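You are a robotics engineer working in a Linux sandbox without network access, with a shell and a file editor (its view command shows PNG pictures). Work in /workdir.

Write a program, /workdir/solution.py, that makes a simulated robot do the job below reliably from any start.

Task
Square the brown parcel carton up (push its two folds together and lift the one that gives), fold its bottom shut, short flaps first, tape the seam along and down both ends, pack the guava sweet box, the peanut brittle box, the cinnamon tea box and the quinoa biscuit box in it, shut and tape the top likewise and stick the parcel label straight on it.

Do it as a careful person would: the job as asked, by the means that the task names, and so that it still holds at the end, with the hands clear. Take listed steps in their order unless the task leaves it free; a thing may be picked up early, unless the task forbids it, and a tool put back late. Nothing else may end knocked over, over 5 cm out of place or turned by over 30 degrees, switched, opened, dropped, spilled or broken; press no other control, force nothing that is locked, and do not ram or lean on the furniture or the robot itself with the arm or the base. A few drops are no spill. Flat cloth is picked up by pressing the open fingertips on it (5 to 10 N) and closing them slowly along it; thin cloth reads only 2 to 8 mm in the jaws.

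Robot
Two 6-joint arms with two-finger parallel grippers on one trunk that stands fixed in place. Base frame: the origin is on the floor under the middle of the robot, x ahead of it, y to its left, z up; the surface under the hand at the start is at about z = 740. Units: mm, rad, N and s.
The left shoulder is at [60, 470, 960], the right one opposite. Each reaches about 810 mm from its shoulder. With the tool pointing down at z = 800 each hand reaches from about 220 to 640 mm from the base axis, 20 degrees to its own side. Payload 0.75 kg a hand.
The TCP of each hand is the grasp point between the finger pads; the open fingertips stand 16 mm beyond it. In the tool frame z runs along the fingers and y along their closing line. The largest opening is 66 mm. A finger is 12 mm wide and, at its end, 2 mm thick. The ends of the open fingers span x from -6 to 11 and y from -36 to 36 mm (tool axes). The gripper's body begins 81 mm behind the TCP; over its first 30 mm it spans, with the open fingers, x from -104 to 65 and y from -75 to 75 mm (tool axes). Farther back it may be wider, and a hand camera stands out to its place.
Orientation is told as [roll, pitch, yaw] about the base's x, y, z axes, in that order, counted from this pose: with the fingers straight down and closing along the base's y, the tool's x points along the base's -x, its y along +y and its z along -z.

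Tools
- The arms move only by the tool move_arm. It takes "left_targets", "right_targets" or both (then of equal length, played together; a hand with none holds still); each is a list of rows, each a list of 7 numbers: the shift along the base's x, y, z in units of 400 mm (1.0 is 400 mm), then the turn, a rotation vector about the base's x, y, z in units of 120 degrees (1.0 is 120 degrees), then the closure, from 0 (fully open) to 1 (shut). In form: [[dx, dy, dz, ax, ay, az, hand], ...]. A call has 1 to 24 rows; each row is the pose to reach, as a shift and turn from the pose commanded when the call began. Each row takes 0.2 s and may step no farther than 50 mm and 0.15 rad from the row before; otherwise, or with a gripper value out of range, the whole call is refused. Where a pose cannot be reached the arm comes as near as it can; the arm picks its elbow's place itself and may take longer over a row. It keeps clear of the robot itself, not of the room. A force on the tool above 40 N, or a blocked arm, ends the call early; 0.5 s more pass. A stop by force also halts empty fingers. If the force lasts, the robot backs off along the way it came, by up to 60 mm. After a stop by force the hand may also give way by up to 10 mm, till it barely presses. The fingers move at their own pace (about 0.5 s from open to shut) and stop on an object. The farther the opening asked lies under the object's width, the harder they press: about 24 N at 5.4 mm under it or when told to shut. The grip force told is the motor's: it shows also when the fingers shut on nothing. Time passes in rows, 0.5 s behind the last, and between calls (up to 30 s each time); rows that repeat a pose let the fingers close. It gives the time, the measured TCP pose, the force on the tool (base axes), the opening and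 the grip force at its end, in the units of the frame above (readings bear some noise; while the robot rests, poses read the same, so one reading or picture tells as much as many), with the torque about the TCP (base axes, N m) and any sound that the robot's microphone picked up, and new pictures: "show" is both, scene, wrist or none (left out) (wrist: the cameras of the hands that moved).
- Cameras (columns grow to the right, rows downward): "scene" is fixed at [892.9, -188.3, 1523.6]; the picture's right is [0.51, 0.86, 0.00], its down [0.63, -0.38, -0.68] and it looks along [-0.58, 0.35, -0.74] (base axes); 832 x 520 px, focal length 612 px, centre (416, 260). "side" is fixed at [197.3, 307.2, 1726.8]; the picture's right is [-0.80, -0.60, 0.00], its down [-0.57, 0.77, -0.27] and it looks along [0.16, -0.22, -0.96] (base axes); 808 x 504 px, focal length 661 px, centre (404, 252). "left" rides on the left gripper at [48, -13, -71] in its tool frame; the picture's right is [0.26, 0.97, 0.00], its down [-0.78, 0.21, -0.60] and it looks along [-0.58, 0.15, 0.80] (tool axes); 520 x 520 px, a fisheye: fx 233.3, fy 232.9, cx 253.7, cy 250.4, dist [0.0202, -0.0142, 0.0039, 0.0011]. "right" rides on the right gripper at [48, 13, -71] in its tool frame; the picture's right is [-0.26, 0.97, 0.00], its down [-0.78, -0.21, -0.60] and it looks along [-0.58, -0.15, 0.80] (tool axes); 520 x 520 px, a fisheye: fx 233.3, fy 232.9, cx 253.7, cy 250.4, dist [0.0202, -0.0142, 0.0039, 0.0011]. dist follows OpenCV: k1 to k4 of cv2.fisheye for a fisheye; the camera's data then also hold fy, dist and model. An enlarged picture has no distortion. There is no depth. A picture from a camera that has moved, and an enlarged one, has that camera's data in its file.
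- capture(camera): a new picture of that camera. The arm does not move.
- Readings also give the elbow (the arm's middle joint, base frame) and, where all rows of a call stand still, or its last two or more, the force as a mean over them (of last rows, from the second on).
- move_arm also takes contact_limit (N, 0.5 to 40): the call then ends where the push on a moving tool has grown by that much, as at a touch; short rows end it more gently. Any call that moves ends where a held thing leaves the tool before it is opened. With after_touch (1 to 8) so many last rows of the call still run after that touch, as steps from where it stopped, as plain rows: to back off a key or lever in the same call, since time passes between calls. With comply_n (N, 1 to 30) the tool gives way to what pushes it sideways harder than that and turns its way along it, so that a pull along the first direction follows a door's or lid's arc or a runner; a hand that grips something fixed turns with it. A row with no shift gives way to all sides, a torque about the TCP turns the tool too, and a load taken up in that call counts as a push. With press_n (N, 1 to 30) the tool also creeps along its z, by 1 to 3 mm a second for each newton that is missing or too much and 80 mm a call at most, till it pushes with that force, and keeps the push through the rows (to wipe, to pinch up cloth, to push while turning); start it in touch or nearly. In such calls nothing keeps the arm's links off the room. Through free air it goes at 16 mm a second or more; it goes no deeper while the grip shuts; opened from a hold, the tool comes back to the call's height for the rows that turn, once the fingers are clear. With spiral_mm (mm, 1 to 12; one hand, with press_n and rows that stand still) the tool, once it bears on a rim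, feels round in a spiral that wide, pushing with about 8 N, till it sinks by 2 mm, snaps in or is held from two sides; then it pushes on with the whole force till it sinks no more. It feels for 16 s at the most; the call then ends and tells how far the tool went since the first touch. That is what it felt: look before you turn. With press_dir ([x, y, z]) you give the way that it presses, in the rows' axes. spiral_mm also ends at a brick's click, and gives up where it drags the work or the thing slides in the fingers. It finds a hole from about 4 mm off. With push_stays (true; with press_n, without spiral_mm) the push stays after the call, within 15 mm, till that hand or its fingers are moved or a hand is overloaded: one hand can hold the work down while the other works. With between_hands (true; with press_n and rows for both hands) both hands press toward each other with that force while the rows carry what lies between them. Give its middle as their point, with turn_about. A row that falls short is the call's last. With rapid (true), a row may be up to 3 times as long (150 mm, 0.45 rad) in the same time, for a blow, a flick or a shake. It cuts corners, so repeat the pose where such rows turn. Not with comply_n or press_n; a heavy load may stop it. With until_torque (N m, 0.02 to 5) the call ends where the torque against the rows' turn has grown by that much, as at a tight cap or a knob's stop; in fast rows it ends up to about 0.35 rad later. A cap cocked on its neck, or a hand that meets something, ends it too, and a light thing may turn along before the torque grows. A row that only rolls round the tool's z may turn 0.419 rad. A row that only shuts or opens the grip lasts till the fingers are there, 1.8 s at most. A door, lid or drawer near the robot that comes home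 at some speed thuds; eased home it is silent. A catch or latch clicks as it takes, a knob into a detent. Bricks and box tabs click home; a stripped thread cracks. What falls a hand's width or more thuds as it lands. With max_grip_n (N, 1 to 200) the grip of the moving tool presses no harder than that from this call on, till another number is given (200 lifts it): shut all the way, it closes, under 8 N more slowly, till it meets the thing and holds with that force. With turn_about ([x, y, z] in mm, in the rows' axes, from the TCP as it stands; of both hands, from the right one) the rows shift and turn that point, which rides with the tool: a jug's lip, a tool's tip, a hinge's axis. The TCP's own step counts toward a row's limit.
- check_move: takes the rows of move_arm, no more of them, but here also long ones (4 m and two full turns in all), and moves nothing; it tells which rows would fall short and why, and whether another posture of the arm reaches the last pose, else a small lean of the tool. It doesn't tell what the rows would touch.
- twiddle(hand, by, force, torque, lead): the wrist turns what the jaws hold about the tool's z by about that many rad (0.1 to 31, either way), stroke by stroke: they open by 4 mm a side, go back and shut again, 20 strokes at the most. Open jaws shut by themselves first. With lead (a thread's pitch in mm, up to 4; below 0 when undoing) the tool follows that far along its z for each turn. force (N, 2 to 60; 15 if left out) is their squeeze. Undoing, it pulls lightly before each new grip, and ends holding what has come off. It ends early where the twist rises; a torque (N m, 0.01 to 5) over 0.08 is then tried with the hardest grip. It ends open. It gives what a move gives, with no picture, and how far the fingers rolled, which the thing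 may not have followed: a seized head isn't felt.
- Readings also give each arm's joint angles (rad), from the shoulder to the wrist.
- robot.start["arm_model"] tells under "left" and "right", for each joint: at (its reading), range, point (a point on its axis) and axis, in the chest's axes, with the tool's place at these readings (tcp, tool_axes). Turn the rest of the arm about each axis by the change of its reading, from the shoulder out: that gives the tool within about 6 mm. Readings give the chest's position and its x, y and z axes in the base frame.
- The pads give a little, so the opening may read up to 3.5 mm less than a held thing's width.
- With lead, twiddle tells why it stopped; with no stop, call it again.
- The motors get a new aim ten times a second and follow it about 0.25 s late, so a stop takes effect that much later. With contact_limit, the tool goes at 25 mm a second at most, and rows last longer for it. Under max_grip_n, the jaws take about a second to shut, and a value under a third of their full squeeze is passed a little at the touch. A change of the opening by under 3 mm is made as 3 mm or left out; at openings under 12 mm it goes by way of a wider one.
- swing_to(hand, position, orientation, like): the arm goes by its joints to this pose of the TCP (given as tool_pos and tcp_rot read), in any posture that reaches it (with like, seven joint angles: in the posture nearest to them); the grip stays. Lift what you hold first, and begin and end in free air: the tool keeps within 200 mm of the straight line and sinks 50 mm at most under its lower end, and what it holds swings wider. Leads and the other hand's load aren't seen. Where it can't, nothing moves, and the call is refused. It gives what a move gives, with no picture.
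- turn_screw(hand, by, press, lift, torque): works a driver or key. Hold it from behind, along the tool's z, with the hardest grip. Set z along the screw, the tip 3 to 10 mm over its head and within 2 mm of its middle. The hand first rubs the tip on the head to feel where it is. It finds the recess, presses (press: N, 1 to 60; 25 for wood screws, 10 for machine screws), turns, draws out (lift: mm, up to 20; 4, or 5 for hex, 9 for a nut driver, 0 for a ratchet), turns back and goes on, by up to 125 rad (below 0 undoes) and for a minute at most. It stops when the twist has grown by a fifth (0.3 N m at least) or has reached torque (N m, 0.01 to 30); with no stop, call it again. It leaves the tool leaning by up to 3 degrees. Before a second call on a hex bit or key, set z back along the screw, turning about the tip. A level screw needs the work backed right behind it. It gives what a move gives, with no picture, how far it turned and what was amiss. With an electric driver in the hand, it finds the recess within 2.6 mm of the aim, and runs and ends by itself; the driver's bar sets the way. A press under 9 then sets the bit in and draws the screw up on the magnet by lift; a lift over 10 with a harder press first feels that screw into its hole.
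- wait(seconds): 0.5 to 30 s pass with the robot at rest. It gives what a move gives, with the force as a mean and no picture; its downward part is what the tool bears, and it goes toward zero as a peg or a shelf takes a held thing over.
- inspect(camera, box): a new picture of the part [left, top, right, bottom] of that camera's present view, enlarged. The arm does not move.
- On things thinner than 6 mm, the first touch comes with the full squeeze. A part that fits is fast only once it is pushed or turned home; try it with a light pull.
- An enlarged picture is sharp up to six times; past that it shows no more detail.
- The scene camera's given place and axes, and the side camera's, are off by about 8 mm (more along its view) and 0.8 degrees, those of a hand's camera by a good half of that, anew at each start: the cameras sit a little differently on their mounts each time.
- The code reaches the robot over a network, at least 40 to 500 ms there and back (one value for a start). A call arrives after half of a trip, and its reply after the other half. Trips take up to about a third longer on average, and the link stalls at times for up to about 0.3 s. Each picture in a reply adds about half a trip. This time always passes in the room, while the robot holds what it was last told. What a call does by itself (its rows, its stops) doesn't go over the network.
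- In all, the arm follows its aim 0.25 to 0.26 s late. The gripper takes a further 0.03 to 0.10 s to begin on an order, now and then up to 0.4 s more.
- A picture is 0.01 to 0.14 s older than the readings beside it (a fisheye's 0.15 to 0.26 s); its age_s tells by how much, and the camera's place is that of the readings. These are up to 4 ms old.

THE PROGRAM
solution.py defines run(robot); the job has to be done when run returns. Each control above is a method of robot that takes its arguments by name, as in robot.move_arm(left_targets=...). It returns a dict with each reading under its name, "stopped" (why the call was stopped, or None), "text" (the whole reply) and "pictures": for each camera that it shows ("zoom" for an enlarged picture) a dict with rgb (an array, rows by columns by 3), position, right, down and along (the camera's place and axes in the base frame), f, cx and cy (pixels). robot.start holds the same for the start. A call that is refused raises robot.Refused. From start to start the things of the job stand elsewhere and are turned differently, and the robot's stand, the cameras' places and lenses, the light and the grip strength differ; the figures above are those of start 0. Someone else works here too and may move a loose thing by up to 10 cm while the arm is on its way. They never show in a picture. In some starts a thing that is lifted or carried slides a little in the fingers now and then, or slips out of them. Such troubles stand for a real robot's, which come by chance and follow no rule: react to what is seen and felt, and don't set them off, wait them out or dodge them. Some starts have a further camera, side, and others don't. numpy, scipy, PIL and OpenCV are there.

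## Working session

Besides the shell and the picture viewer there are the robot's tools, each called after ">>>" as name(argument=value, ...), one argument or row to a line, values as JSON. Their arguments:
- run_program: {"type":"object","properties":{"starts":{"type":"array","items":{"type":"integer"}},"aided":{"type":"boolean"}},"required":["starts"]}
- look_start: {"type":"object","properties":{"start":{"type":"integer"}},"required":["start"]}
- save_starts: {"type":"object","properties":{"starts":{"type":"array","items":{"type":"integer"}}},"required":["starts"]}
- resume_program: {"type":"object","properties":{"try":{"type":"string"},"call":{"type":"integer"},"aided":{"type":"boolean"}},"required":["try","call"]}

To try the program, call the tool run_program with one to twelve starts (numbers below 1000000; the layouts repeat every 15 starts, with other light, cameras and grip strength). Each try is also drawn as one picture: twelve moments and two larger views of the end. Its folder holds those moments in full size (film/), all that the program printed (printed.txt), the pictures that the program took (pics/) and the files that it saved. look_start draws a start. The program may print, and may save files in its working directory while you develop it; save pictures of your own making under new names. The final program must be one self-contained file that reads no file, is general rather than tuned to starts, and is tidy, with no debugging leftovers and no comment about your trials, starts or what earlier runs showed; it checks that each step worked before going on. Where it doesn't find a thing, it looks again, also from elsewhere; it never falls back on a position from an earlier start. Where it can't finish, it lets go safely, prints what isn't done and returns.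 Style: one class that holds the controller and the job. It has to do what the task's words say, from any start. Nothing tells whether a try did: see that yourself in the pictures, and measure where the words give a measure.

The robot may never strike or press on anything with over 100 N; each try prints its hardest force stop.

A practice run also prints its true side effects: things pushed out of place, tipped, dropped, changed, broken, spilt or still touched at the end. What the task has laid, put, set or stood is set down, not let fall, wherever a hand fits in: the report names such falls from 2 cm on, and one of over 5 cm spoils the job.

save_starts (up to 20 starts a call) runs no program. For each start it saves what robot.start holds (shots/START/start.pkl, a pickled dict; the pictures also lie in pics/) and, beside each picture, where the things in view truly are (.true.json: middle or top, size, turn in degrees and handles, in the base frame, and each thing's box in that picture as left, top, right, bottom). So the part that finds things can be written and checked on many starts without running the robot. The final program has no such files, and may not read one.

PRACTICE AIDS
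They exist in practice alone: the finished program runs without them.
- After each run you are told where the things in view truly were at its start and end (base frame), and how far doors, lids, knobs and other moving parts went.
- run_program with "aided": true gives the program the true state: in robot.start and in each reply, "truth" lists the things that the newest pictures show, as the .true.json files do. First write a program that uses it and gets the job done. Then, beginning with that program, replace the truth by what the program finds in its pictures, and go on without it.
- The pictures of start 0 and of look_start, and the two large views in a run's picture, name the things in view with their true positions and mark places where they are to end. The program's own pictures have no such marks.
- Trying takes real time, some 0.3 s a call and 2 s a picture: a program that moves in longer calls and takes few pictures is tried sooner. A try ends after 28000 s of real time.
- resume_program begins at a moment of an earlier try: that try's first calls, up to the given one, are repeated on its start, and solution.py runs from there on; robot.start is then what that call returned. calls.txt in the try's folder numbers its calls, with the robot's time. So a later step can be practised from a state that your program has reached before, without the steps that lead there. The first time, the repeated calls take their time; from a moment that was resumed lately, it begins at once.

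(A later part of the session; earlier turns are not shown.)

View /workdir/runs/074_start13/film.png

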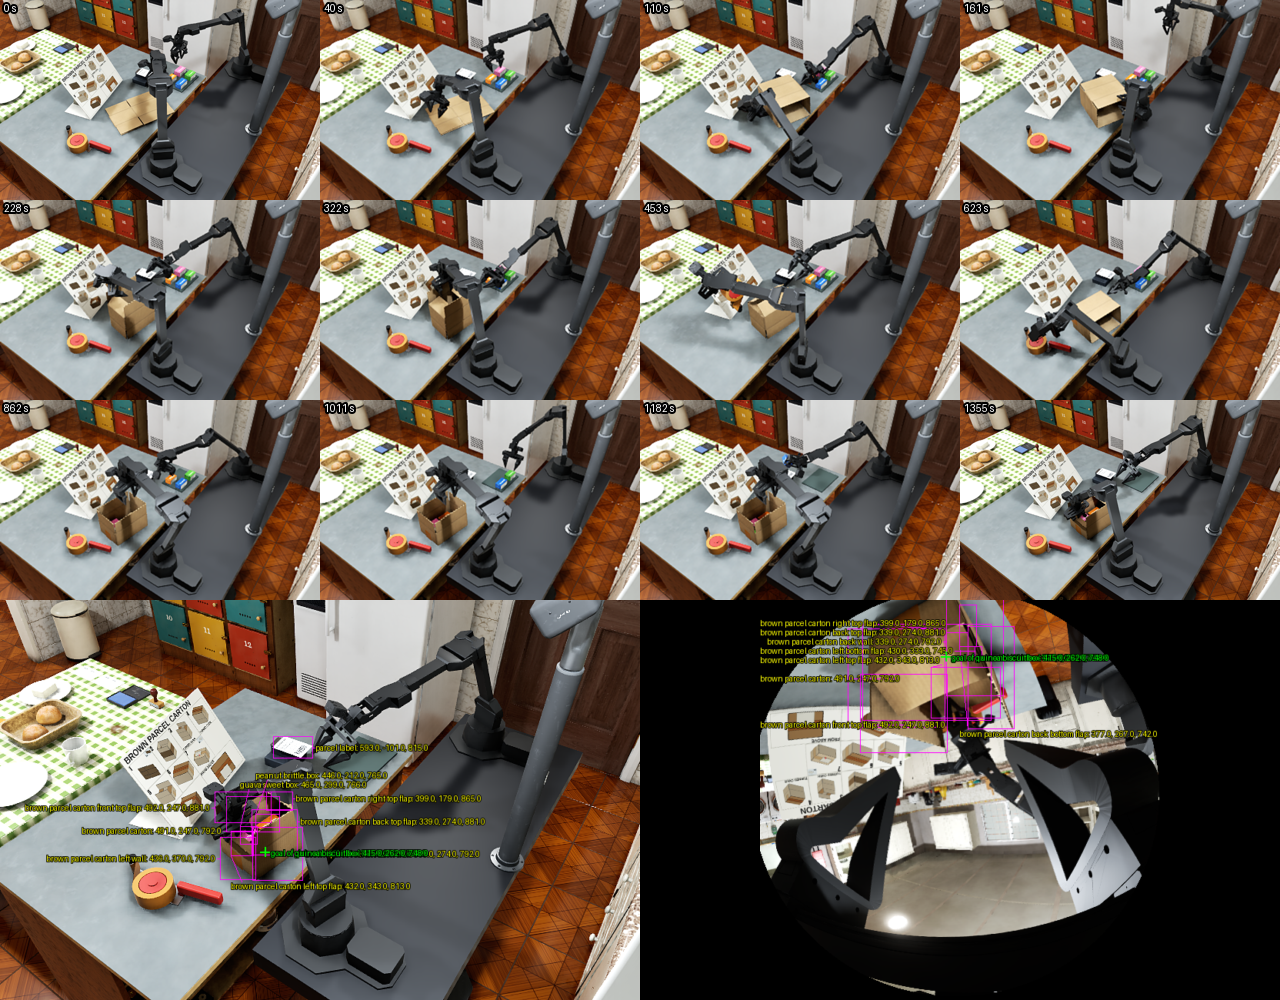

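```bash
cd /workdir; wc -l src/*.py dv.py; cat src/00_head.py
```

```text
  294 src/00_head.py
  432 src/10_control.py
  159 src/15_sight.py
   40 src/20_survey.py
  312 src/30_carton.py
  127 src/40_tape.py
  151 src/50_pack.py
   74 src/60_run.py
  115 dv.py
 1704 total
"""Square, tape, pack, close and label a parcel carton with two arms.

Lengths are mm, forces N and angles rad unless a name or a docstring says degrees.
A pose is a pair (position, rotation matrix) in the base frame.
"""
from collections import namedtuple
from itertools import product

import cv2
import numpy as np
from scipy import ndimage
from scipy.sparse import csgraph
from scipy.spatial.transform import Rotation

HANDS = ("left", "right")
X, Y, Z = np.eye(3)
DOWN = np.diag([-1.0, 1.0, -1.0])
TABLE = 740.0

# Arm: link lengths, joint ranges and the stiffness of the joint servos (N mm / rad).
UPPER_ARM = np.array([59.55, 0.0, 300.0])
UPPER_LENGTH = float(np.linalg.norm(UPPER_ARM))
STRAIGHT = float(np.arctan2(UPPER_ARM[0], UPPER_ARM[2]))
FOREARM, HAND_LENGTH, FINGERTIP = 300.0, 199.8, 16.0
JOINT_RANGE = np.array([[-3.05, 3.05], [-1.81, 1.22], [0.04, 3.10],
                        [-3.05, 3.05], [-1.83, 2.19], [-3.05, 3.05]])
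STIFFNESS = np.array([86.0, 330.0, 220.0, 48.0, 105.0, 30.0]) * 1e3
# The arm's weight, lumped at elbow, wrist and tool; the share of it that sags each joint and that
# comes back as friction; and the joints' friction without load (N mm).
WEIGHTS = np.array([8.0, 7.7, 3.7])
SAG, DRAG, FRICTION = np.array([[0, 0.9, 0.5, 0.4, 0.4, 0], [0, 0.42, 0, 0, 0, 0], [130, 1400, 1600, 100, 450, 80]])
OPEN, SHUT = 0.0, 1.0
TIP = np.array([3.0, 0.0, FINGERTIP])
# Balls that enclose a finger (beside its pad) and the rest of the hand: x, y, z in the tool frame, radius.
FINGER_BALLS = np.array([[3, 1, 13, 4], [3, 3, 5, 7], [2, 7, -8, 10], [1, 10, -20, 13], [1, 14, -33, 16],
                         [0, 18, -56, 22]], float)
HAND_BALLS = np.array([[x, y, -87, 21] for x in (-7, 7) for y in (-58, -29, 29, 58)]
                      + [[0, 0, -115, 38], [0, 0, -155, 34], [0, 0, -200, 34], [50, 0, -75, 18],
                         [-45, 0, -125, 20], [-82, 0, -125, 32]], float)

CAMERA = np.array([48.0, 0.0, -71.0])
# Poses to look from at the start: x, y, z, lean, the way it leans and the hand's turn about the upright (degrees).
TOUR = {"left": [(330, 330, 1060, 0, 0, 0), (400, 600, 930, 0, 0, 0), (330, 560, 960, 35, -70, -40),
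                 (420, 430, 930, 25, 180, -100), (470, 280, 900, 20, -60, -130), (400, 150, 920, 40, -70, -60),
                 (480, 200, 900, 30, 0, 10), (440, 380, 920, 25, 80, 80), (340, 250, 1000, 10, 180, 30)],
        "right": [(330, -260, 1040, 0, 0, 0), (350, -130, 920, 0, 0, 0), (440, -100, 930, 35, 40, 60),
                  (480, -200, 900, 20, 100, 130), (400, -280, 900, 30, 90, 90), (330, -330, 930, 20, 180, 30),
                  (450, -260, 900, 25, -40, -50), (400, -180, 900, 15, 180, -20), (330, -200, 1000, 15, 60, 40)]}

GOODS = {"guava sweet box": (80, 50, 38), "peanut brittle box": (75, 45, 35),
         "cinnamon tea box": (70, 50, 40), "quinoa biscuit box": (80, 45, 36)}
BOARD, CARTON_FLOOR = 9.0, 8.0
# Hue and its tolerance (degrees) and least saturation; the label is white.
COLOURS = {"carton": (38, 17, 0.2), "gun": (0, 13, 0.3), "label": None,
           "guava sweet box": (324, 20, 0.17), "peanut brittle box": (34, 14, 0.45),
           "cinnamon tea box": (105, 30, 0.3), "quinoa biscuit box": (214, 20, 0.3)}

# Carton: x runs across the seam, away from the robot, and y along it, to the left.
# A place is (x, y, degrees). STATION is where both hands reach all flaps and both ends of the seam.
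STATION = np.array([415.0, 258.0, -12.0])
PACKING = np.array([430.0, 328.0, -12.0])
FLAPS = {"left": (0, 1), "right": (0, -1), "far": (1, 0), "near": (-1, 0)}
FLAP = 76.0
# How far the carton moves to the right as it opens.
DRIFT = 25.0
UPRIGHT, INVERTED = 103.0, 177.0
# Angle of a flap (degrees), how far from its crease a fingertip pushes it, and the force a long flap takes.
FLAP_ARC = ((0, 62, 2), (10, 61, 6), (20, 60, 7), (30, 58, 6), (45, 56, 5), (60, 53, 4), (75, 51, 3), (90, 49, 3))
# Angle of a long flap that is led by its corner, and the force on it across and down.
BEND_ARC = ((0, 0, 12), (10, 4, 13), (20, 5, 12), (30, 3, 11), (45, 1, 9), (60, 0, 7), (72, 0, 8))
# Where the creased flaps come to rest (degrees).
SHORT_REST, LONG_REST = 73, 50

# Tape gun: x runs from the middle of the handle toward the roller, z along the roll's axle.
GUN_GRASP, GUN_HUB, GUN_ROLLER = np.array([[36, 0, 29], [124, 28, 55], [230, -32, 29]])
GUN_BALLS = np.array([[151, 28, 29, 34], [97, 28, 29, 34], [124, 55, 29, 34], [124, 1, 29, 34], [230, -32, 41, 17],
                      [230, -32, 17, 17], [190, -9, 29, 30]], float)
# How it hangs in the hand: the grasp's shift along x and z, and its droop and twist (degrees).
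GUN_HOLD = np.array([-4.0, -2.0, 53.0, 0.0])
GUN_WEIGHT = 3.5
# The label's height on its feeder, and how far from the seam its middle is to lie.
LABEL_HEIGHT, LABEL_SPOT = 75.0, -33.0

Step = namedtuple("Step", "p R grip push joints", defaults=(None,) * 5)
Step.__doc__ = """A waypoint of one hand. None keeps the last value; push is the force that the hand is
to exert there; with joints (True or a posture) the way there is straight in joint space."""

Box = namedtuple("Box", "centre axes half")

Held = namedtuple("Held", "name width down origin")
Held.__doc__ = "A thing in a hand, the way that is down for it in the tool frame, and the waypoints it was taken by."

Trouble = RuntimeError


def vec(*values):
    return np.array(values, float)


def unit(v):
    v = np.asarray(v, float)
    return v / np.linalg.norm(v, axis=-1, keepdims=True)


def turn(axis, degrees):
    return Rotation.from_rotvec(unit(axis) * np.radians(degrees)).as_matrix()


def rotvec(R):
    return Rotation.from_matrix(R).as_rotvec()


def from_rotvec(v):
    return Rotation.from_rotvec(v).as_matrix()


def heading(degrees):
    return vec(np.cos(np.radians(degrees)), np.sin(np.radians(degrees)), 0.0)


def bearing(v):
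    return float(np.degrees(np.arctan2(v[1], v[0])))


def wrap(degrees, period=360.0):
    return (degrees + period / 2) % period - period / 2


def leaning(toward, degrees):
    """The direction that leans from straight down toward a level direction."""
    return unit(toward) * np.sin(np.radians(degrees)) - Z * np.cos(np.radians(degrees))


def tool_axes(z, x=None, y=None):
    """The tool orientation with the fingers along z and its x or y as near as can be to the one given."""
    z = unit(z)
    if x is not None:
        x = unit(x - z * (z @ x))
        return np.stack([x, np.cross(z, x), z], 1)
    y = unit(y - z * (z @ y))
    return np.stack([np.cross(y, z), y, z], 1)


def slanted(lean, way, roll):
    """The tool orientation that leans toward a bearing; with no roll the camera is on the upper side."""
    return turn(Z, way) @ turn(Y, -lean) @ turn(Z, roll + 180) @ DOWN


def about(axis, angle):
    c, s = np.cos(angle), np.sin(angle)
    R = np.eye(3)
    i, j = (axis + 1) % 3, (axis + 2) % 3
    R[i, i], R[i, j], R[j, i], R[j, j] = c, -s, s, c
    return R


def side_of(hand):
    return -1.0 if hand == "left" else 1.0


def within_range(q, margin=0.0):
    return q is not None and bool(np.all(q > JOINT_RANGE[:, 0] + margin) and np.all(q < JOINT_RANGE[:, 1] - margin))


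def shortest_way(postures, free):
    """The shortest chain from the first posture to the second whose legs are all free; None if none is found."""
    postures, checked = np.array(postures), set()
    cost = np.linalg.norm((postures[:, None] - postures) * vec(2, 2, 1.5, 1, 1, 0.5), axis=2) + 0.2
    for _ in range(1500):
        following, chain = csgraph.dijkstra(cost, indices=1, return_predecessors=True)[1], [0]
        if following[0] < 0:
            break
        while chain[-1] != 1:
            chain.append(following[chain[-1]])
        for i, j in zip(chain, chain[1:]):
            if (i, j) not in checked and not free(postures[i], postures[j]):
                cost[i, j] = cost[j, i] = np.inf
                break
            checked.add((i, j))
        else:
            return list(postures[chain])
    return None


def reaching(point, R, spot=TIP, **more):
    """The waypoint that brings a spot of the tool frame, the fingertips unless told, to a point."""
    return Step(point - R @ spot, R, **more)


def level_box(centre, yaw, size):
    return Box(np.asarray(centre, float), turn(Z, yaw), np.asarray(size, float) / 2)


def distance_to(boxes, points):
    """How far each of some points is from the nearest of some boxes; less than 0 inside one."""
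    d = np.array([np.abs((points - box.centre) @ box.axes) - box.half for box in boxes])
    return (np.linalg.norm(np.maximum(d, 0), axis=-1) + np.minimum(d.max(-1), 0)).min(0)


def project(view, points):
    """Pixel coordinates (pixel middles at whole numbers) of points in a view."""
    d = (np.asarray(points, float) - view["p"]) @ view["R"]
    if view["dist"] is None:
        scale = 1 / np.maximum(d[..., 2], 1e-6)
    else:
        r = np.hypot(d[..., 0], d[..., 1]) + 1e-9
        angle = np.arctan2(r, d[..., 2])
        scale = angle * np.polyval([*view["dist"][::-1], 1.0], np.minimum(angle, 1.7) ** 2) / r
    return view["centre"] + view["focal"] * d[..., :2] * scale[..., None]


def camera_rays(view, pixels):
    """Unit rays through pixels, in the camera's own axes."""
    m = (np.asarray(pixels, float) - view["centre"]) / view["focal"]
    if view["dist"] is None:
        return unit(np.concatenate([m, np.ones_like(m[..., :1])], -1))
    r = np.linalg.norm(m, axis=-1, keepdims=True) + 1e-9
    angle = r
    for _ in range(8):
        angle = r / np.polyval([*view["dist"][::-1], 1.0], angle ** 2)
    return np.concatenate([np.sin(angle) * m / r, np.cos(angle)], -1)


def placed(place, points):
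    """Points of a thing's own frame, whose origin is on the table, in the base frame."""
    return vec(place[0], place[1], TABLE) + points @ about(2, np.radians(place[2])).T


def bounds(place, shape):
    """The upright box that encloses a shape and reaches down to the table."""
    low, high = shape.min((0, 1)) * vec(1, 1, 0), shape.max((0, 1))
    return level_box(placed(place, (low + high) / 2), place[2], high - low)


def sheet(corner, side, other):
    """The outline of a parallelogram. A shape is an array of such outlines."""
    f = np.linspace(0, 1, 6, endpoint=False)[:, None]
    return corner + np.vstack([f * side, side + f * other, other + (1 - f) * side, (1 - f) * other])


def block(low, high):
    low, high = vec(*low), vec(*high)
    edges = np.diag(high - low)
    return np.array([sheet(corner, sign * edges[i - 1], sign * edges[i - 2])
                     for i in range(3) for corner, sign in ((low, 1), (high, -1))])


def tube_shape(angle, length=253.0):
    """The carton lying, with its walls at an angle (degrees); cut short, its far end is shut."""
    c, s = np.cos(np.radians(angle)), np.sin(np.radians(angle))
    corner, floor, wall, out = vec(-126.5, 110 + 75 * c, 4), -220 * Y, vec(0, -150 * c, 150 * s), vec(0, 4 * s, 4 * c)
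    return np.array([sheet(corner + shift - side / 70, length * X, side * 36 / 35) for shift, side in
                     ((-4 * Z, floor), (wall + 4 * Z, floor), (out, wall), (floor - out, wall))]
                    + [sheet(corner + length * X, wall, floor)] * (length < 253))


def on_flap(flap, angle, radius, along=0.0):
    """A point of a flap's outer face, from the middle of the rim, and that face's normal."""
    out = vec(*FLAPS[flap], 0)
    c, s = np.cos(np.radians(angle)), np.sin(np.radians(angle))
    crease = out * vec(77, 112, 0) - 3.5 * abs(out[1]) * Z + along * np.abs(np.cross(Z, out))
    normal = c * out + s * Z
    return crease + radius * (c * Z - s * out) + 2 * normal, normal


def standing_shape(height, left, right, far, near):
    """The carton standing, with the angles (degrees) of its upper flaps."""
    faces = list(block((-79, -114, 0), (79, 114, height)))
    for flap, angle in zip(FLAPS, (left, right, far, near)):
        half = 74 if flap in HANDS else 110
        corner, edge, end = (on_flap(flap, angle, *where)[0] for where in ((0, -half), (FLAP, -half), (0, half)))
        faces.append(sheet(corner + height * Z, edge - corner, end - corner))
    return np.array(faces)


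def goods_shape(name, foot):
    length, width, height = GOODS[name]
    return block((-length / 2, -width / 2, foot), (length / 2, width / 2, foot + height))


def label_shape(height):
    return sheet(vec(-57, -38, height), 114 * X, 76 * Y)[None]


def gun_in_hand(hold):
    """The gun's origin and axes in the tool frame."""
    axes = turn(Y, -hold[2]) @ turn(X, 180) @ turn(Z, hold[3])
    return -axes @ (GUN_GRASP + vec(hold[0], 0, hold[1])), axes


GUN_HANDLE = block((-64, -10.5, 15), (64, 10.5, 43.5))
BULK = {"gun": [GUN_HANDLE, block((64, -26, 0), (180, 82, 58)), block((170, -45, 0), (243, 20, 58))],
        "label": [label_shape(LABEL_HEIGHT), block((-33, -55, 0), (85, 55, LABEL_HEIGHT))]}
```

```bash
cd /workdir; cat src/10_control.py
```

```text
class ParcelPacker:
    def __init__(self, robot):
        self.robot = robot
        self.reading = robot.start
        self.zero = {h: np.zeros(6) for h in HANDS}
        self.shift = {h: np.zeros(3) for h in HANDS}
        self.mount = {h: np.zeros(6) for h in HANDS}
        self.grip = {h: OPEN for h in HANDS}
        self.push = {h: np.zeros(3) for h in HANDS}
        self.slack = {h: np.zeros(6) for h in HANDS}
        self.trim = {h: np.zeros(6) for h in HANDS}
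        self.aim = {h: self.joints(h) for h in HANDS}
        self.command = {h: self.read_pose(h) for h in HANDS}
        self.synced = {h: False for h in HANDS}
        self.load = {h: np.zeros((0, 4)) for h in HANDS}
        self.tint = {h: np.ones(3) for h in HANDS}
        self.places, self.shapes = {}, {}
        self.rim, self.hold, self.holding, self.packed, self.trail = 0.0, GUN_HOLD, {}, [], []
        self.things = {"table": [level_box((800, 0, TABLE - 200), 0, (1200, 3000, 400))],
                       "stand": [level_box((-30, 0, 733), 0, (420, 1200, 200))]}
        self.keep_off(625.0)

    # ------------------------------------------------------------------ kinematics

    def shoulder(self, hand):
        return vec(60.0, -470.0 * side_of(hand), 960.0) + self.shift[hand]

    def arm_chain(self, hand, q):
        """Points on and directions of the six joint axes, and the tool's pose."""
        s = side_of(hand)
        waist = about(2, s * q[0])
        elbow = self.shoulder(hand) + waist @ about(1, q[1]) @ UPPER_ARM
        fore = waist @ about(1, q[1] + q[2] - np.pi / 2)
        wrist = elbow + FOREARM * fore[:, 0]
        rolled = fore @ about(0, s * q[3])
        last = rolled @ about(1, q[4]) @ about(0, s * q[5])
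        points = np.array([self.shoulder(hand), self.shoulder(hand), elbow, wrist, wrist, wrist])
        axes = np.array([s * Z, waist[:, 1], waist[:, 1], s * fore[:, 0], rolled[:, 1], s * last[:, 0]])
        return points, axes, wrist + HAND_LENGTH * last[:, 0], last @ about(1, np.pi / 2)

    def forward(self, hand, q):
        return self.arm_chain(hand, q)[2:]

    def jacobian(self, hand, q):
        points, axes, p, _ = self.arm_chain(hand, q)
        return np.vstack([np.cross(axes, p - points).T, axes.T])

    def inverse(self, hand, p, R, near=None):
        """Elbow-up joint angles for a pose (nearest to a posture, else with the least forearm roll)."""
        s = side_of(hand)
        w = p - HAND_LENGTH * R[:, 2] - self.shoulder(hand)
        upper, reach = UPPER_LENGTH, np.linalg.norm(w)
        if not 60 < reach < upper + FOREARM - 0.2:
            return None
        waist = np.arctan2(w[1], w[0])
        lift = (np.arctan2(np.hypot(w[0], w[1]), w[2]) - STRAIGHT
                - np.arccos((upper ** 2 + reach ** 2 - FOREARM ** 2) / (2 * upper * reach)))
        bend = np.pi + STRAIGHT - np.arccos((upper ** 2 + FOREARM ** 2 - reach ** 2) / (2 * upper * FOREARM))
        M = (about(2, waist) @ about(1, lift + bend - np.pi / 2)).T @ R @ about(1, -np.pi / 2)
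        postures = []
        for f in (1, -1):
            q = vec(s * waist, lift, bend, s * np.arctan2(f * M[1, 0], -f * M[2, 0]),
                    f * np.arccos(np.clip(M[0, 0], -1, 1)), s * np.arctan2(f * M[0, 1], f * M[0, 2]))
            if near is not None:
                q[[3, 5]] += 2 * np.pi * np.round((near - q)[[3, 5]] / (2 * np.pi))
            postures.append(q)
        return min(postures, key=lambda q: abs(q[3]) if near is None else np.abs(q - near).sum())

    def motor_pose(self, hand, q):
        """The pose that the robot reads at some motor angles."""
        p, R = self.forward(hand, q)
        return p - self.shift[hand], R

    # ------------------------------------------------------------------ readings

    def call(self, name, **arguments):
        try:
            reply = getattr(self.robot, name)(**arguments)
        except self.robot.Refused as refusal:
            raise Trouble(f"the robot refuses a call ({refusal})") from None
        if "left_tool_pos" in reply:
            self.reading = reply
        return reply

    def read_pose(self, hand):
        angles = self.reading[hand + "_tcp_rot"]
        return vec(*self.reading[hand + "_tool_pos"]), Rotation.from_euler("xyz", angles).as_matrix() @ DOWN

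    def read_joints(self, hand):
        q = vec(*self.reading[hand + "_joint angles"])[[0, 1, 3, 4, 5, 6]]
        for _ in range(2):
            p, R = self.motor_pose(hand, q)
            told_p, told_R = self.read_pose(hand)
            J = self.jacobian(hand, q) * vec(1, 1, 1, 200, 200, 200)[:, None]
            gap = np.r_[told_p - p, 200 * rotvec(told_R @ R.T)]
            q = q + np.linalg.solve(J.T @ J + 400 * np.eye(6), J.T @ gap)
        return q

    def joints(self, hand):
        return self.read_joints(hand) + self.zero[hand]

    def pose(self, hand):
        """Where the tool truly is."""
        return self.forward(hand, self.joints(hand))

    def aimed(self, hand):
        """Where the tool was last sent."""
        return self.forward(hand, self.aim[hand])

    def lag(self, hand):
        return self.pose(hand)[0] - self.aimed(hand)[0]

    def width(self, hand):
        return self.reading[hand + "_grip_width"]

    # ------------------------------------------------------------------ motion

    def motor_aim(self, hand, q, slack, push):
        """The motor angles that bring the joints to q against sag, friction and a force on the tool."""
        points, axes, p, _ = self.arm_chain(hand, q)
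        weight = sum(np.cross(axes, lump - points)[:, 2] * force * (np.arange(6) < carriers)
                     for lump, force, carriers in zip((points[2], points[3], p), WEIGHTS, (2, 3, 6)))
        torque = self.jacobian(hand, q)[:3].T @ push + SAG * weight + (FRICTION + DRAG * np.abs(weight)) * slack
        return q - self.zero[hand] + torque / STIFFNESS + self.trim[hand]

    def trace(self, hand, q, step, fractions):
        """The postures at some fractions of the way from q to a waypoint; None if one is out of reach."""
        p0, R0 = self.forward(hand, q)
        p1 = p0 if step.p is None else step.p
        R1 = R0 if step.R is None else step.R
        if step.joints is not None:
            goal = self.inverse(hand, p1, R1) if step.joints is True else step.joints
            return [q + (goal - q) * f for f in fractions] if within_range(goal) else None
        spin, way = rotvec(R1 @ R0.T), []
        for f in fractions:
            q = self.inverse(hand, p0 + (p1 - p0) * f, from_rotvec(spin * f) @ R0, q)
            if not within_range(q):
                return None
            way.append(q)
        return way

    def plan(self, paths, pace, spin):
        """Cuts the waypoints of one or both hands into rows of (posture, grip, push)."""
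        rows = {h: [(self.aim[h], self.grip[h], self.push[h])] for h in paths}
        for i in range(max(map(len, paths.values()))):
            steps = {h: path[i] if i < len(path) else Step() for h, path in paths.items()}
            count = 1
            for h, step in steps.items():
                q, _, push = rows[h][-1]
                way = self.trace(h, q, step, np.linspace(0, 1, 9))
                if way is None:
                    raise Trouble(f"the {h} hand cannot reach {np.round(step.p if step.p is not None else 0)}")
                for a, b in zip(way, way[1:]):
                    (pa, Ra), (pb, Rb) = self.forward(h, a), self.forward(h, b)
                    count = max(count, 8 * np.linalg.norm(pb - pa) / pace, 8 * np.abs(b - a).max() / 0.25,
                                8 * np.linalg.norm(rotvec(Rb @ Ra.T)) / spin)
                if step.push is not None:
                    count = max(count, np.linalg.norm(step.push - push) / 4)
            fractions = np.linspace(0, 1, int(np.ceil(count - 1e-3)) + 1)[1:]
            for h, step in steps.items():
                q, grip, push = rows[h][-1]
                way = self.trace(h, q, step, fractions)
                if way is None:
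                    raise Trouble(f"the {h} hand cannot follow its way")
                end = push if step.push is None else step.push
                rows[h] += [(q, grip if step.grip is None else step.grip, push + (end - push) * f)
                            for q, f in zip(way, fractions)]
        return {h: r[1:] for h, r in rows.items()}

    def move(self, left=None, right=None, pace=30.0, spin=0.11, dwell=0, **options):
        """Moves along waypoints at pace mm and spin rad a row. Raises Trouble if it is stopped."""
        paths = {h: [p] if isinstance(p, Step) else list(p) for h, p in zip(HANDS, (left, right)) if p is not None}
        rows = self.plan(paths, pace, spin)
        rows = {h: r + r[-1:] * dwell for h, r in rows.items()}
        total = len(next(iter(rows.values())))
        size = int(np.ceil(total / np.ceil(total / 22)))
        for i in range(0, total, size):
            self.play({h: r[i:i + size] for h, r in rows.items()}, options)

    def play(self, rows, options):
        targets, ends = {}, {}
        for h, path in rows.items():
            (p0, R0), q0, slack = self.command[h], self.aim[h], self.slack[h]
            last_p, last_R = p0, R0
            targets[h + "_targets"] = []
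            for q, grip, push in path:
                slack, q0 = np.clip(slack + (q - q0) / 0.003, -1, 1), q
                p, R = self.motor_pose(h, self.motor_aim(h, q, slack, push))
                shift, spin = p - last_p, rotvec(R @ last_R.T)
                last_p = last_p + shift * min(1.0, 49 / (np.linalg.norm(shift) + 1e-9))
                last_R = from_rotvec(spin * min(1.0, 0.147 / (np.linalg.norm(spin) + 1e-9))) @ last_R
                targets[h + "_targets"].append(
                    [*map(float, (last_p - p0) / 400), *map(float, rotvec(last_R @ R0.T) / np.radians(120)), float(grip)])
            ends[h] = (last_p, last_R), slack
        reply = self.call("move_arm", **targets, **options)
        reached = not reply["stopped"] and "out of reach" not in reply["text"]
        self.trail.append({h: [(self.aim[h], self.grip[h], self.push[h]), *path] for h, path in rows.items()})
        for h, path in rows.items():
            self.aim[h], self.grip[h], self.push[h] = path[-1]
            self.command[h], self.slack[h] = ends[h]
            if not reached:
                self.aim[h], self.push[h] = self.joints(h), np.zeros(3)
                self.command[h], self.synced[h] = self.read_pose(h), False
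        if not reached:
            raise Trouble(f"a move was cut short ({reply['stopped'] or 'out of reach'})")

    def sync(self, hand):
        """In free air: makes the robot's commanded pose known exactly."""
        if self.synced[hand]:
            return
        q = self.motor_aim(hand, self.aim[hand], self.slack[hand], np.zeros(3))
        p, R = self.motor_pose(hand, q)
        try:
            self.call("swing_to", hand=hand, position=p.tolist(), like=np.insert(q, 2, 0.0).tolist(),
                      orientation=Rotation.from_matrix(R @ DOWN).as_euler("xyz").tolist())
        except Trouble:
            return
        self.command[hand], self.synced[hand] = (p, R), True

    # ------------------------------------------------------------------ clearance

    def balls(self, hand, q, grip, fingers=True, loaded=True):
        """Balls (x, y, z, radius) that enclose an arm and what it holds."""
        points, _, p, R = self.arm_chain(hand, q)
        finger = FINGER_BALLS[0 if fingers else 4:] + vec(0, 33 * (1 - grip), 0, 0)
        tool = np.vstack([finger, finger * vec(1, -1, 1, 1), HAND_BALLS] + [self.load[hand]] * loaded)
        links = [[*(a + (b - a) * f), 34] for a, b in (points[1:3], points[2:4]) for f in (0.4, 0.6, 0.8, 1.0)]
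        return np.vstack([np.c_[p + tool[:, :3] @ R.T, tool[:, 3]], links])

    def keep_off(self, x):
        """Marks the table beyond the work as taken."""
        self.things["background"] = [level_box((x + 300, 250, 900), 0, (600, 500, 450))]

    def clearances(self, hand, q, grip=None, skip=(), fingers=True):
        """How near an arm in a posture comes to each known thing, to the other arm, and to tilting its load over."""
        mine = self.balls(hand, q, self.grip[hand] if grip is None else grip, fingers)
        gaps = {name: (distance_to(boxes, mine[:, :3]) - mine[:, 3]).min()
                for name, boxes in self.things.items() if name not in skip}
        base = level_box(self.shoulder(hand) - 60 * Z, 0, (170, 170, 170))
        gaps["shoulder"] = (distance_to([base], mine[:-8, :3]) - mine[:-8, 3]).min()
        if hand in self.holding:
            gaps["tilt"] = -80 - 200 * self.forward(hand, q)[1][2] @ self.holding[hand].down
        other = HANDS[hand == "left"]
        if other not in skip:
            its = self.balls(other, self.aim[other], self.grip[other])
            gaps[other] = (np.linalg.norm(mine[:, None, :3] - its[:, :3], axis=2) - mine[:, 3:] - its[:, 3]).min()
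        return gaps

    def postures(self, hand, steps, samples=3):
        """For each posture of the wrist in which some waypoints can be followed, the postures on the way."""
        plain = self.inverse(hand, steps[0].p, steps[0].R)
        if plain is None:
            return
        flipped = np.r_[plain[:3], wrap(plain[3] + np.pi, 2 * np.pi), -plain[4], wrap(plain[5] + np.pi, 2 * np.pi)]
        for start in filter(within_range, (plain, flipped)):
            way = [start]
            for step in steps[1:]:
                more = self.trace(hand, way[-1], step, np.linspace(0, 1, samples + 1)[1:])
                if more is None:
                    break
                way += more
            else:
                yield np.array(way)

    def ease(self, hand, steps):
        """How far (in mm, more or less) a way stays from the arm's limits, and its postures."""
        best = -np.inf, -np.inf, None
        for way in self.postures(hand, steps):
            limits = np.minimum(way - JOINT_RANGE[:, 0], JOINT_RANGE[:, 1] - way).min()
            stretch = (UPPER_LENGTH + FOREARM) * (1 - np.cos((way[:, 2].min() - STRAIGHT) / 2))
            margin = min(150 * limits, stretch, 150 * (np.abs(way[:, 4]).min() - 0.1), 40.0)
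            merit = min(margin, 20) - 2 * np.abs(way[0] - self.aim[hand] * (hand in self.holding))[3:].max()
            best = max(best, (merit, margin, way), key=lambda entry: entry[0])
        return best[1:]

    def room(self, hand, steps, skip=(), grip=None, fingers=False, beat=-np.inf):
        """How far a way stays from the arm's limits and from other things; only the first if that's under beat."""
        score, way = self.ease(hand, steps)
        if score <= beat:
            return score
        return min(score, *(min(self.clearances(hand, q, grip, skip, fingers).values()) for q in way[::-2]))

    def choose(self, hand, path, forms, enough=15.0, **more):
        """The first form in which a path has enough room, else the one in which it has most."""
        best = -3.0, None
        for form in forms:
            best = max(best, (self.room(hand, path(form), beat=best[0], **more), form), key=lambda pair: pair[0])
            if best[0] >= enough:
                break
        if best[1] is None:
            raise Trouble(f"the {hand} hand has no room for its next move")
        return best[1]

    def route(self, hand, step, skip=(), then=()):
        """Waypoints of a short way through free air to a pose from which further ones can be followed."""
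        way = self.ease(hand, [step, *then])[1]
        if way is None:
            raise Trouble(f"the {hand} hand cannot reach {np.round(step.p)}")
        grip, dice = min(self.grip[hand], self.grip[hand] if step.grip is None else step.grip), np.random.default_rng(0)

        def gaps(q):
            return vec(*self.clearances(hand, q, grip, skip).values())

        def clear(q):
            """The room that is asked for grows with the distance from the two ends."""
            p = self.forward(hand, q)[0]
            wanted = np.min([room - 2 + widening * np.linalg.norm(p - end) for end, room in funnels], 0)
            return np.all(gaps(q) >= np.minimum(wanted, 30))

        def free(a, b):
            fractions = dice.permutation(np.linspace(0, 1, 3 + int(np.abs(b - a).max() / 0.035)))
            return all(clear(a + (b - a) * f) for f in fractions)

        ends, stops = [self.aim[hand], way[0]], [self.inverse(hand, vec(300, -400 * side_of(hand), 1150), DOWN)]
        funnels = [(self.forward(hand, q)[0], gaps(q)) for q in ends]
        for q in ends:
            p, R = self.forward(hand, q)
            inward = unit((self.shoulder(hand) - p) * vec(1, 1, 0))
            found = (self.inverse(hand, p + up * Z + back * way, R, q) for way in (inward, -R[:, 2])
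                     for up, back in ((30, 0), (0, 40), (60, 0), (110, 0), (180, 0), (260, 0), (110, 70), (200, 120)))
            stops += filter(within_range, found)
        for count, widening in ((0, 0.25), (100, 0.25), (300, 0.15), (500, 0.0)):
            more = [a + (b - a) * dice.random(6) + dice.normal(0, 0.1 + count / 1500, 6)
                    for a, b in dice.choice(ends + stops, (count, 2))]
            way = shortest_way(ends + [q for q in stops + more if within_range(q, 0.03) and clear(q)], free)
            if way:
                leg = way[-2] - way[-1]
                slowing = [way[-1] + leg * rest / np.abs(leg).max() for rest in (0.1, 0.05, 0.02) if rest < np.abs(leg).max()]
                return [Step(grip=step.grip, joints=q) for q in (*np.repeat(way[1:-1], 2, 0), *slowing, way[-1])]
        raise Trouble(f"the {hand} hand finds no free way to {np.round(step.p)}")

    def travel(self, hand, steps, skip=()):
        """Goes through free air to the first of some waypoints, ready to follow the others."""
        self.trim[hand] = np.zeros(6)
        self.sync(hand)
        try:
            self.move(**{hand: self.route(hand, steps[0], skip, steps[1:])}, dwell=2)
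        finally:
            self.trail = [{h: path for h, path in rows.items() if h != hand} for rows in self.trail if set(rows) != {hand}]
        if np.abs(self.aim[hand] - self.joints(hand)).max() > 0.3:
            self.aim[hand], self.synced[hand] = self.joints(hand), False
            raise Trouble(f"the {hand} arm has come into another posture")
        self.trim[hand] = np.clip(self.aim[hand] - self.joints(hand), -0.02, 0.02) * (1 if hand in self.holding else 0.4)

    def settle(self, hand, before, step):
        """In free air: comes from one waypoint to another again and again, till the hand arrives where it is sent."""
        for _ in range(5):
            self.move(**{hand: [before, step]}, pace=8, dwell=2)
            if np.abs(self.lag(hand) * vec(0.5, 0.5, 1)).max() < 0.8:
                return
            if self.lag(hand)[2] > 9:
                raise Trouble(f"the {hand} hand has come down on something")
            self.trim[hand] = self.trim[hand] + self.aim[hand] - self.joints(hand)

    def feel_table(self, hand, above, down):
        """Presses the fingertips on the table, and corrects the arm's height by where they come to rest."""
        self.move(**{hand: [above, down._replace(push=-5 * Z)]}, pace=8, dwell=3)
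        if abs(self.lag(hand)[2]) < 5:
            self.shift[hand] = self.shift[hand] - self.lag(hand)[2] * Z
        self.move(**{hand: above._replace(push=0 * Z)}, pace=8)

    # ------------------------------------------------------------------ cameras

    def look(self, hand):
        """A picture of a hand's camera, placed where that camera truly is."""
        picture = self.call("capture", camera=hand)["pictures"][hand]
        p, R = self.read_pose(hand)
        u, _, vt = np.linalg.svd(np.stack([picture[k] for k in ("right", "down", "along")], 1))
        view = dict(hand=hand, rgb=picture["rgb"], q=self.read_joints(hand),
                    on_tool=(R.T @ (picture["position"] - p), R.T @ u @ vt),
                    focal=vec(picture["f"], picture["fy"]), centre=vec(picture["cx"], picture["cy"]) - 0.5,
                    dist=list(picture["dist"]),
                    arms=[(h, self.read_joints(h), 1 - self.width(h) / 66) for h in HANDS])
        return self.place(view)

    def place(self, view):
        p, R = self.forward(view["hand"], view["q"] + self.zero[view["hand"]])
        mount = self.mount[view["hand"]]
        view["tool"] = p, R
        view["p"] = p + R @ (view["on_tool"][0] + mount[:3])
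        view["R"] = R @ from_rotvec(mount[3:]) @ view["on_tool"][1]
        return view

    def calibrate(self, views):
        """Fits the joints' zero points and the cameras' mounts to the features that the views share.
        The tool's position is taken to read true straight ahead of each shoulder."""
        sift, found = cv2.SIFT_create(1800, contrastThreshold=0.02), []
        for view in views:
            grey = cv2.resize(cv2.cvtColor(view["rgb"], cv2.COLOR_RGB2GRAY), None, fx=2, fy=2,
                              interpolation=cv2.INTER_CUBIC)
            keys, marks = sift.detectAndCompute(grey, None)
            pixels = (np.array([k.pt for k in keys]) - 0.75) / 2
            found.append((pixels, camera_rays(view, pixels), np.sqrt(marks / marks.sum(1, keepdims=True))))
        first, second, rays_a, rays_b = [], [], [], []
        for i, (pixels, rays, marks) in enumerate(found):
            for j, (pixels_j, rays_j, marks_j) in enumerate(found[:i]):
                if np.linalg.norm(views[i]["p"] - views[j]["p"]) < 25:
                    continue
                likeness = marks @ marks_j.T
                best = likeness.argmax(1)
                gaps = np.sqrt(np.maximum(2 - 2 * np.partition(likeness, -2, axis=1)[:, -2:], 1e-6))
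                good = np.flatnonzero((gaps[:, 1] < 0.75 * gaps[:, 0])
                                      & (likeness.argmax(0)[best] == np.arange(len(best)))
                                      & (np.linalg.norm(pixels - pixels_j[best], axis=1) > 4))
                first += [i] * len(good)
                second += [j] * len(good)
                rays_a.append(rays[good])
                rays_b.append(rays_j[best[good]])
        rays_a, rays_b, first, second = np.vstack(rays_a), np.vstack(rays_b), np.array(first), np.array(second)
        spread = np.tile(np.r_[np.radians([0.4, 0.4, 0.4, 2, 2, 2]), 3, 3, 3, np.radians([0.4, 0.4, 0.4])], 2)

        ahead = {h: self.inverse(h, self.shoulder(h) + vec(380, 0, -110), DOWN) for h in HANDS}

        def misfit(x):
            for h, part in zip(HANDS, (x * spread).reshape(2, 12)):
                self.zero[h], self.mount[h] = part[:6], part[6:]
                self.shift[h] = self.forward(h, ahead[h])[0] - self.forward(h, ahead[h] + self.zero[h])[0]
            places, axes = (np.array([self.place(v)[k] for v in views]) for k in "pR")
            a = np.einsum("nij,nj->ni", axes[first], rays_a)
            b = np.einsum("nij,nj->ni", axes[second], rays_b)
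            base = unit(places[second] - places[first])
            na, nb = np.cross(base, a), np.cross(base, b)
            return (na * b).sum(1) / np.sqrt((na ** 2).sum(1) + (nb ** 2).sum(1) + 1e-4)

        x = np.zeros(24)
        for scale in (0.06, 0.04, 0.03, 0.02, 0.015, 0.01, 0.007, 0.005, 0.003, 0.002, 0.002, 0.002, 0.002):
            r = misfit(x)
            J = np.stack([(misfit(x + 1e-3 * e) - r) / 1e-3 for e in np.eye(24)], 1)
            weight = 0.3 / (1 + (r / scale) ** 2) ** 2 / scale ** 2
            x = x - np.linalg.solve(J.T @ (J * weight[:, None]) + np.eye(24), J.T @ (weight * r) + x)
        return int((np.abs(misfit(x)) < 0.003).sum())
```

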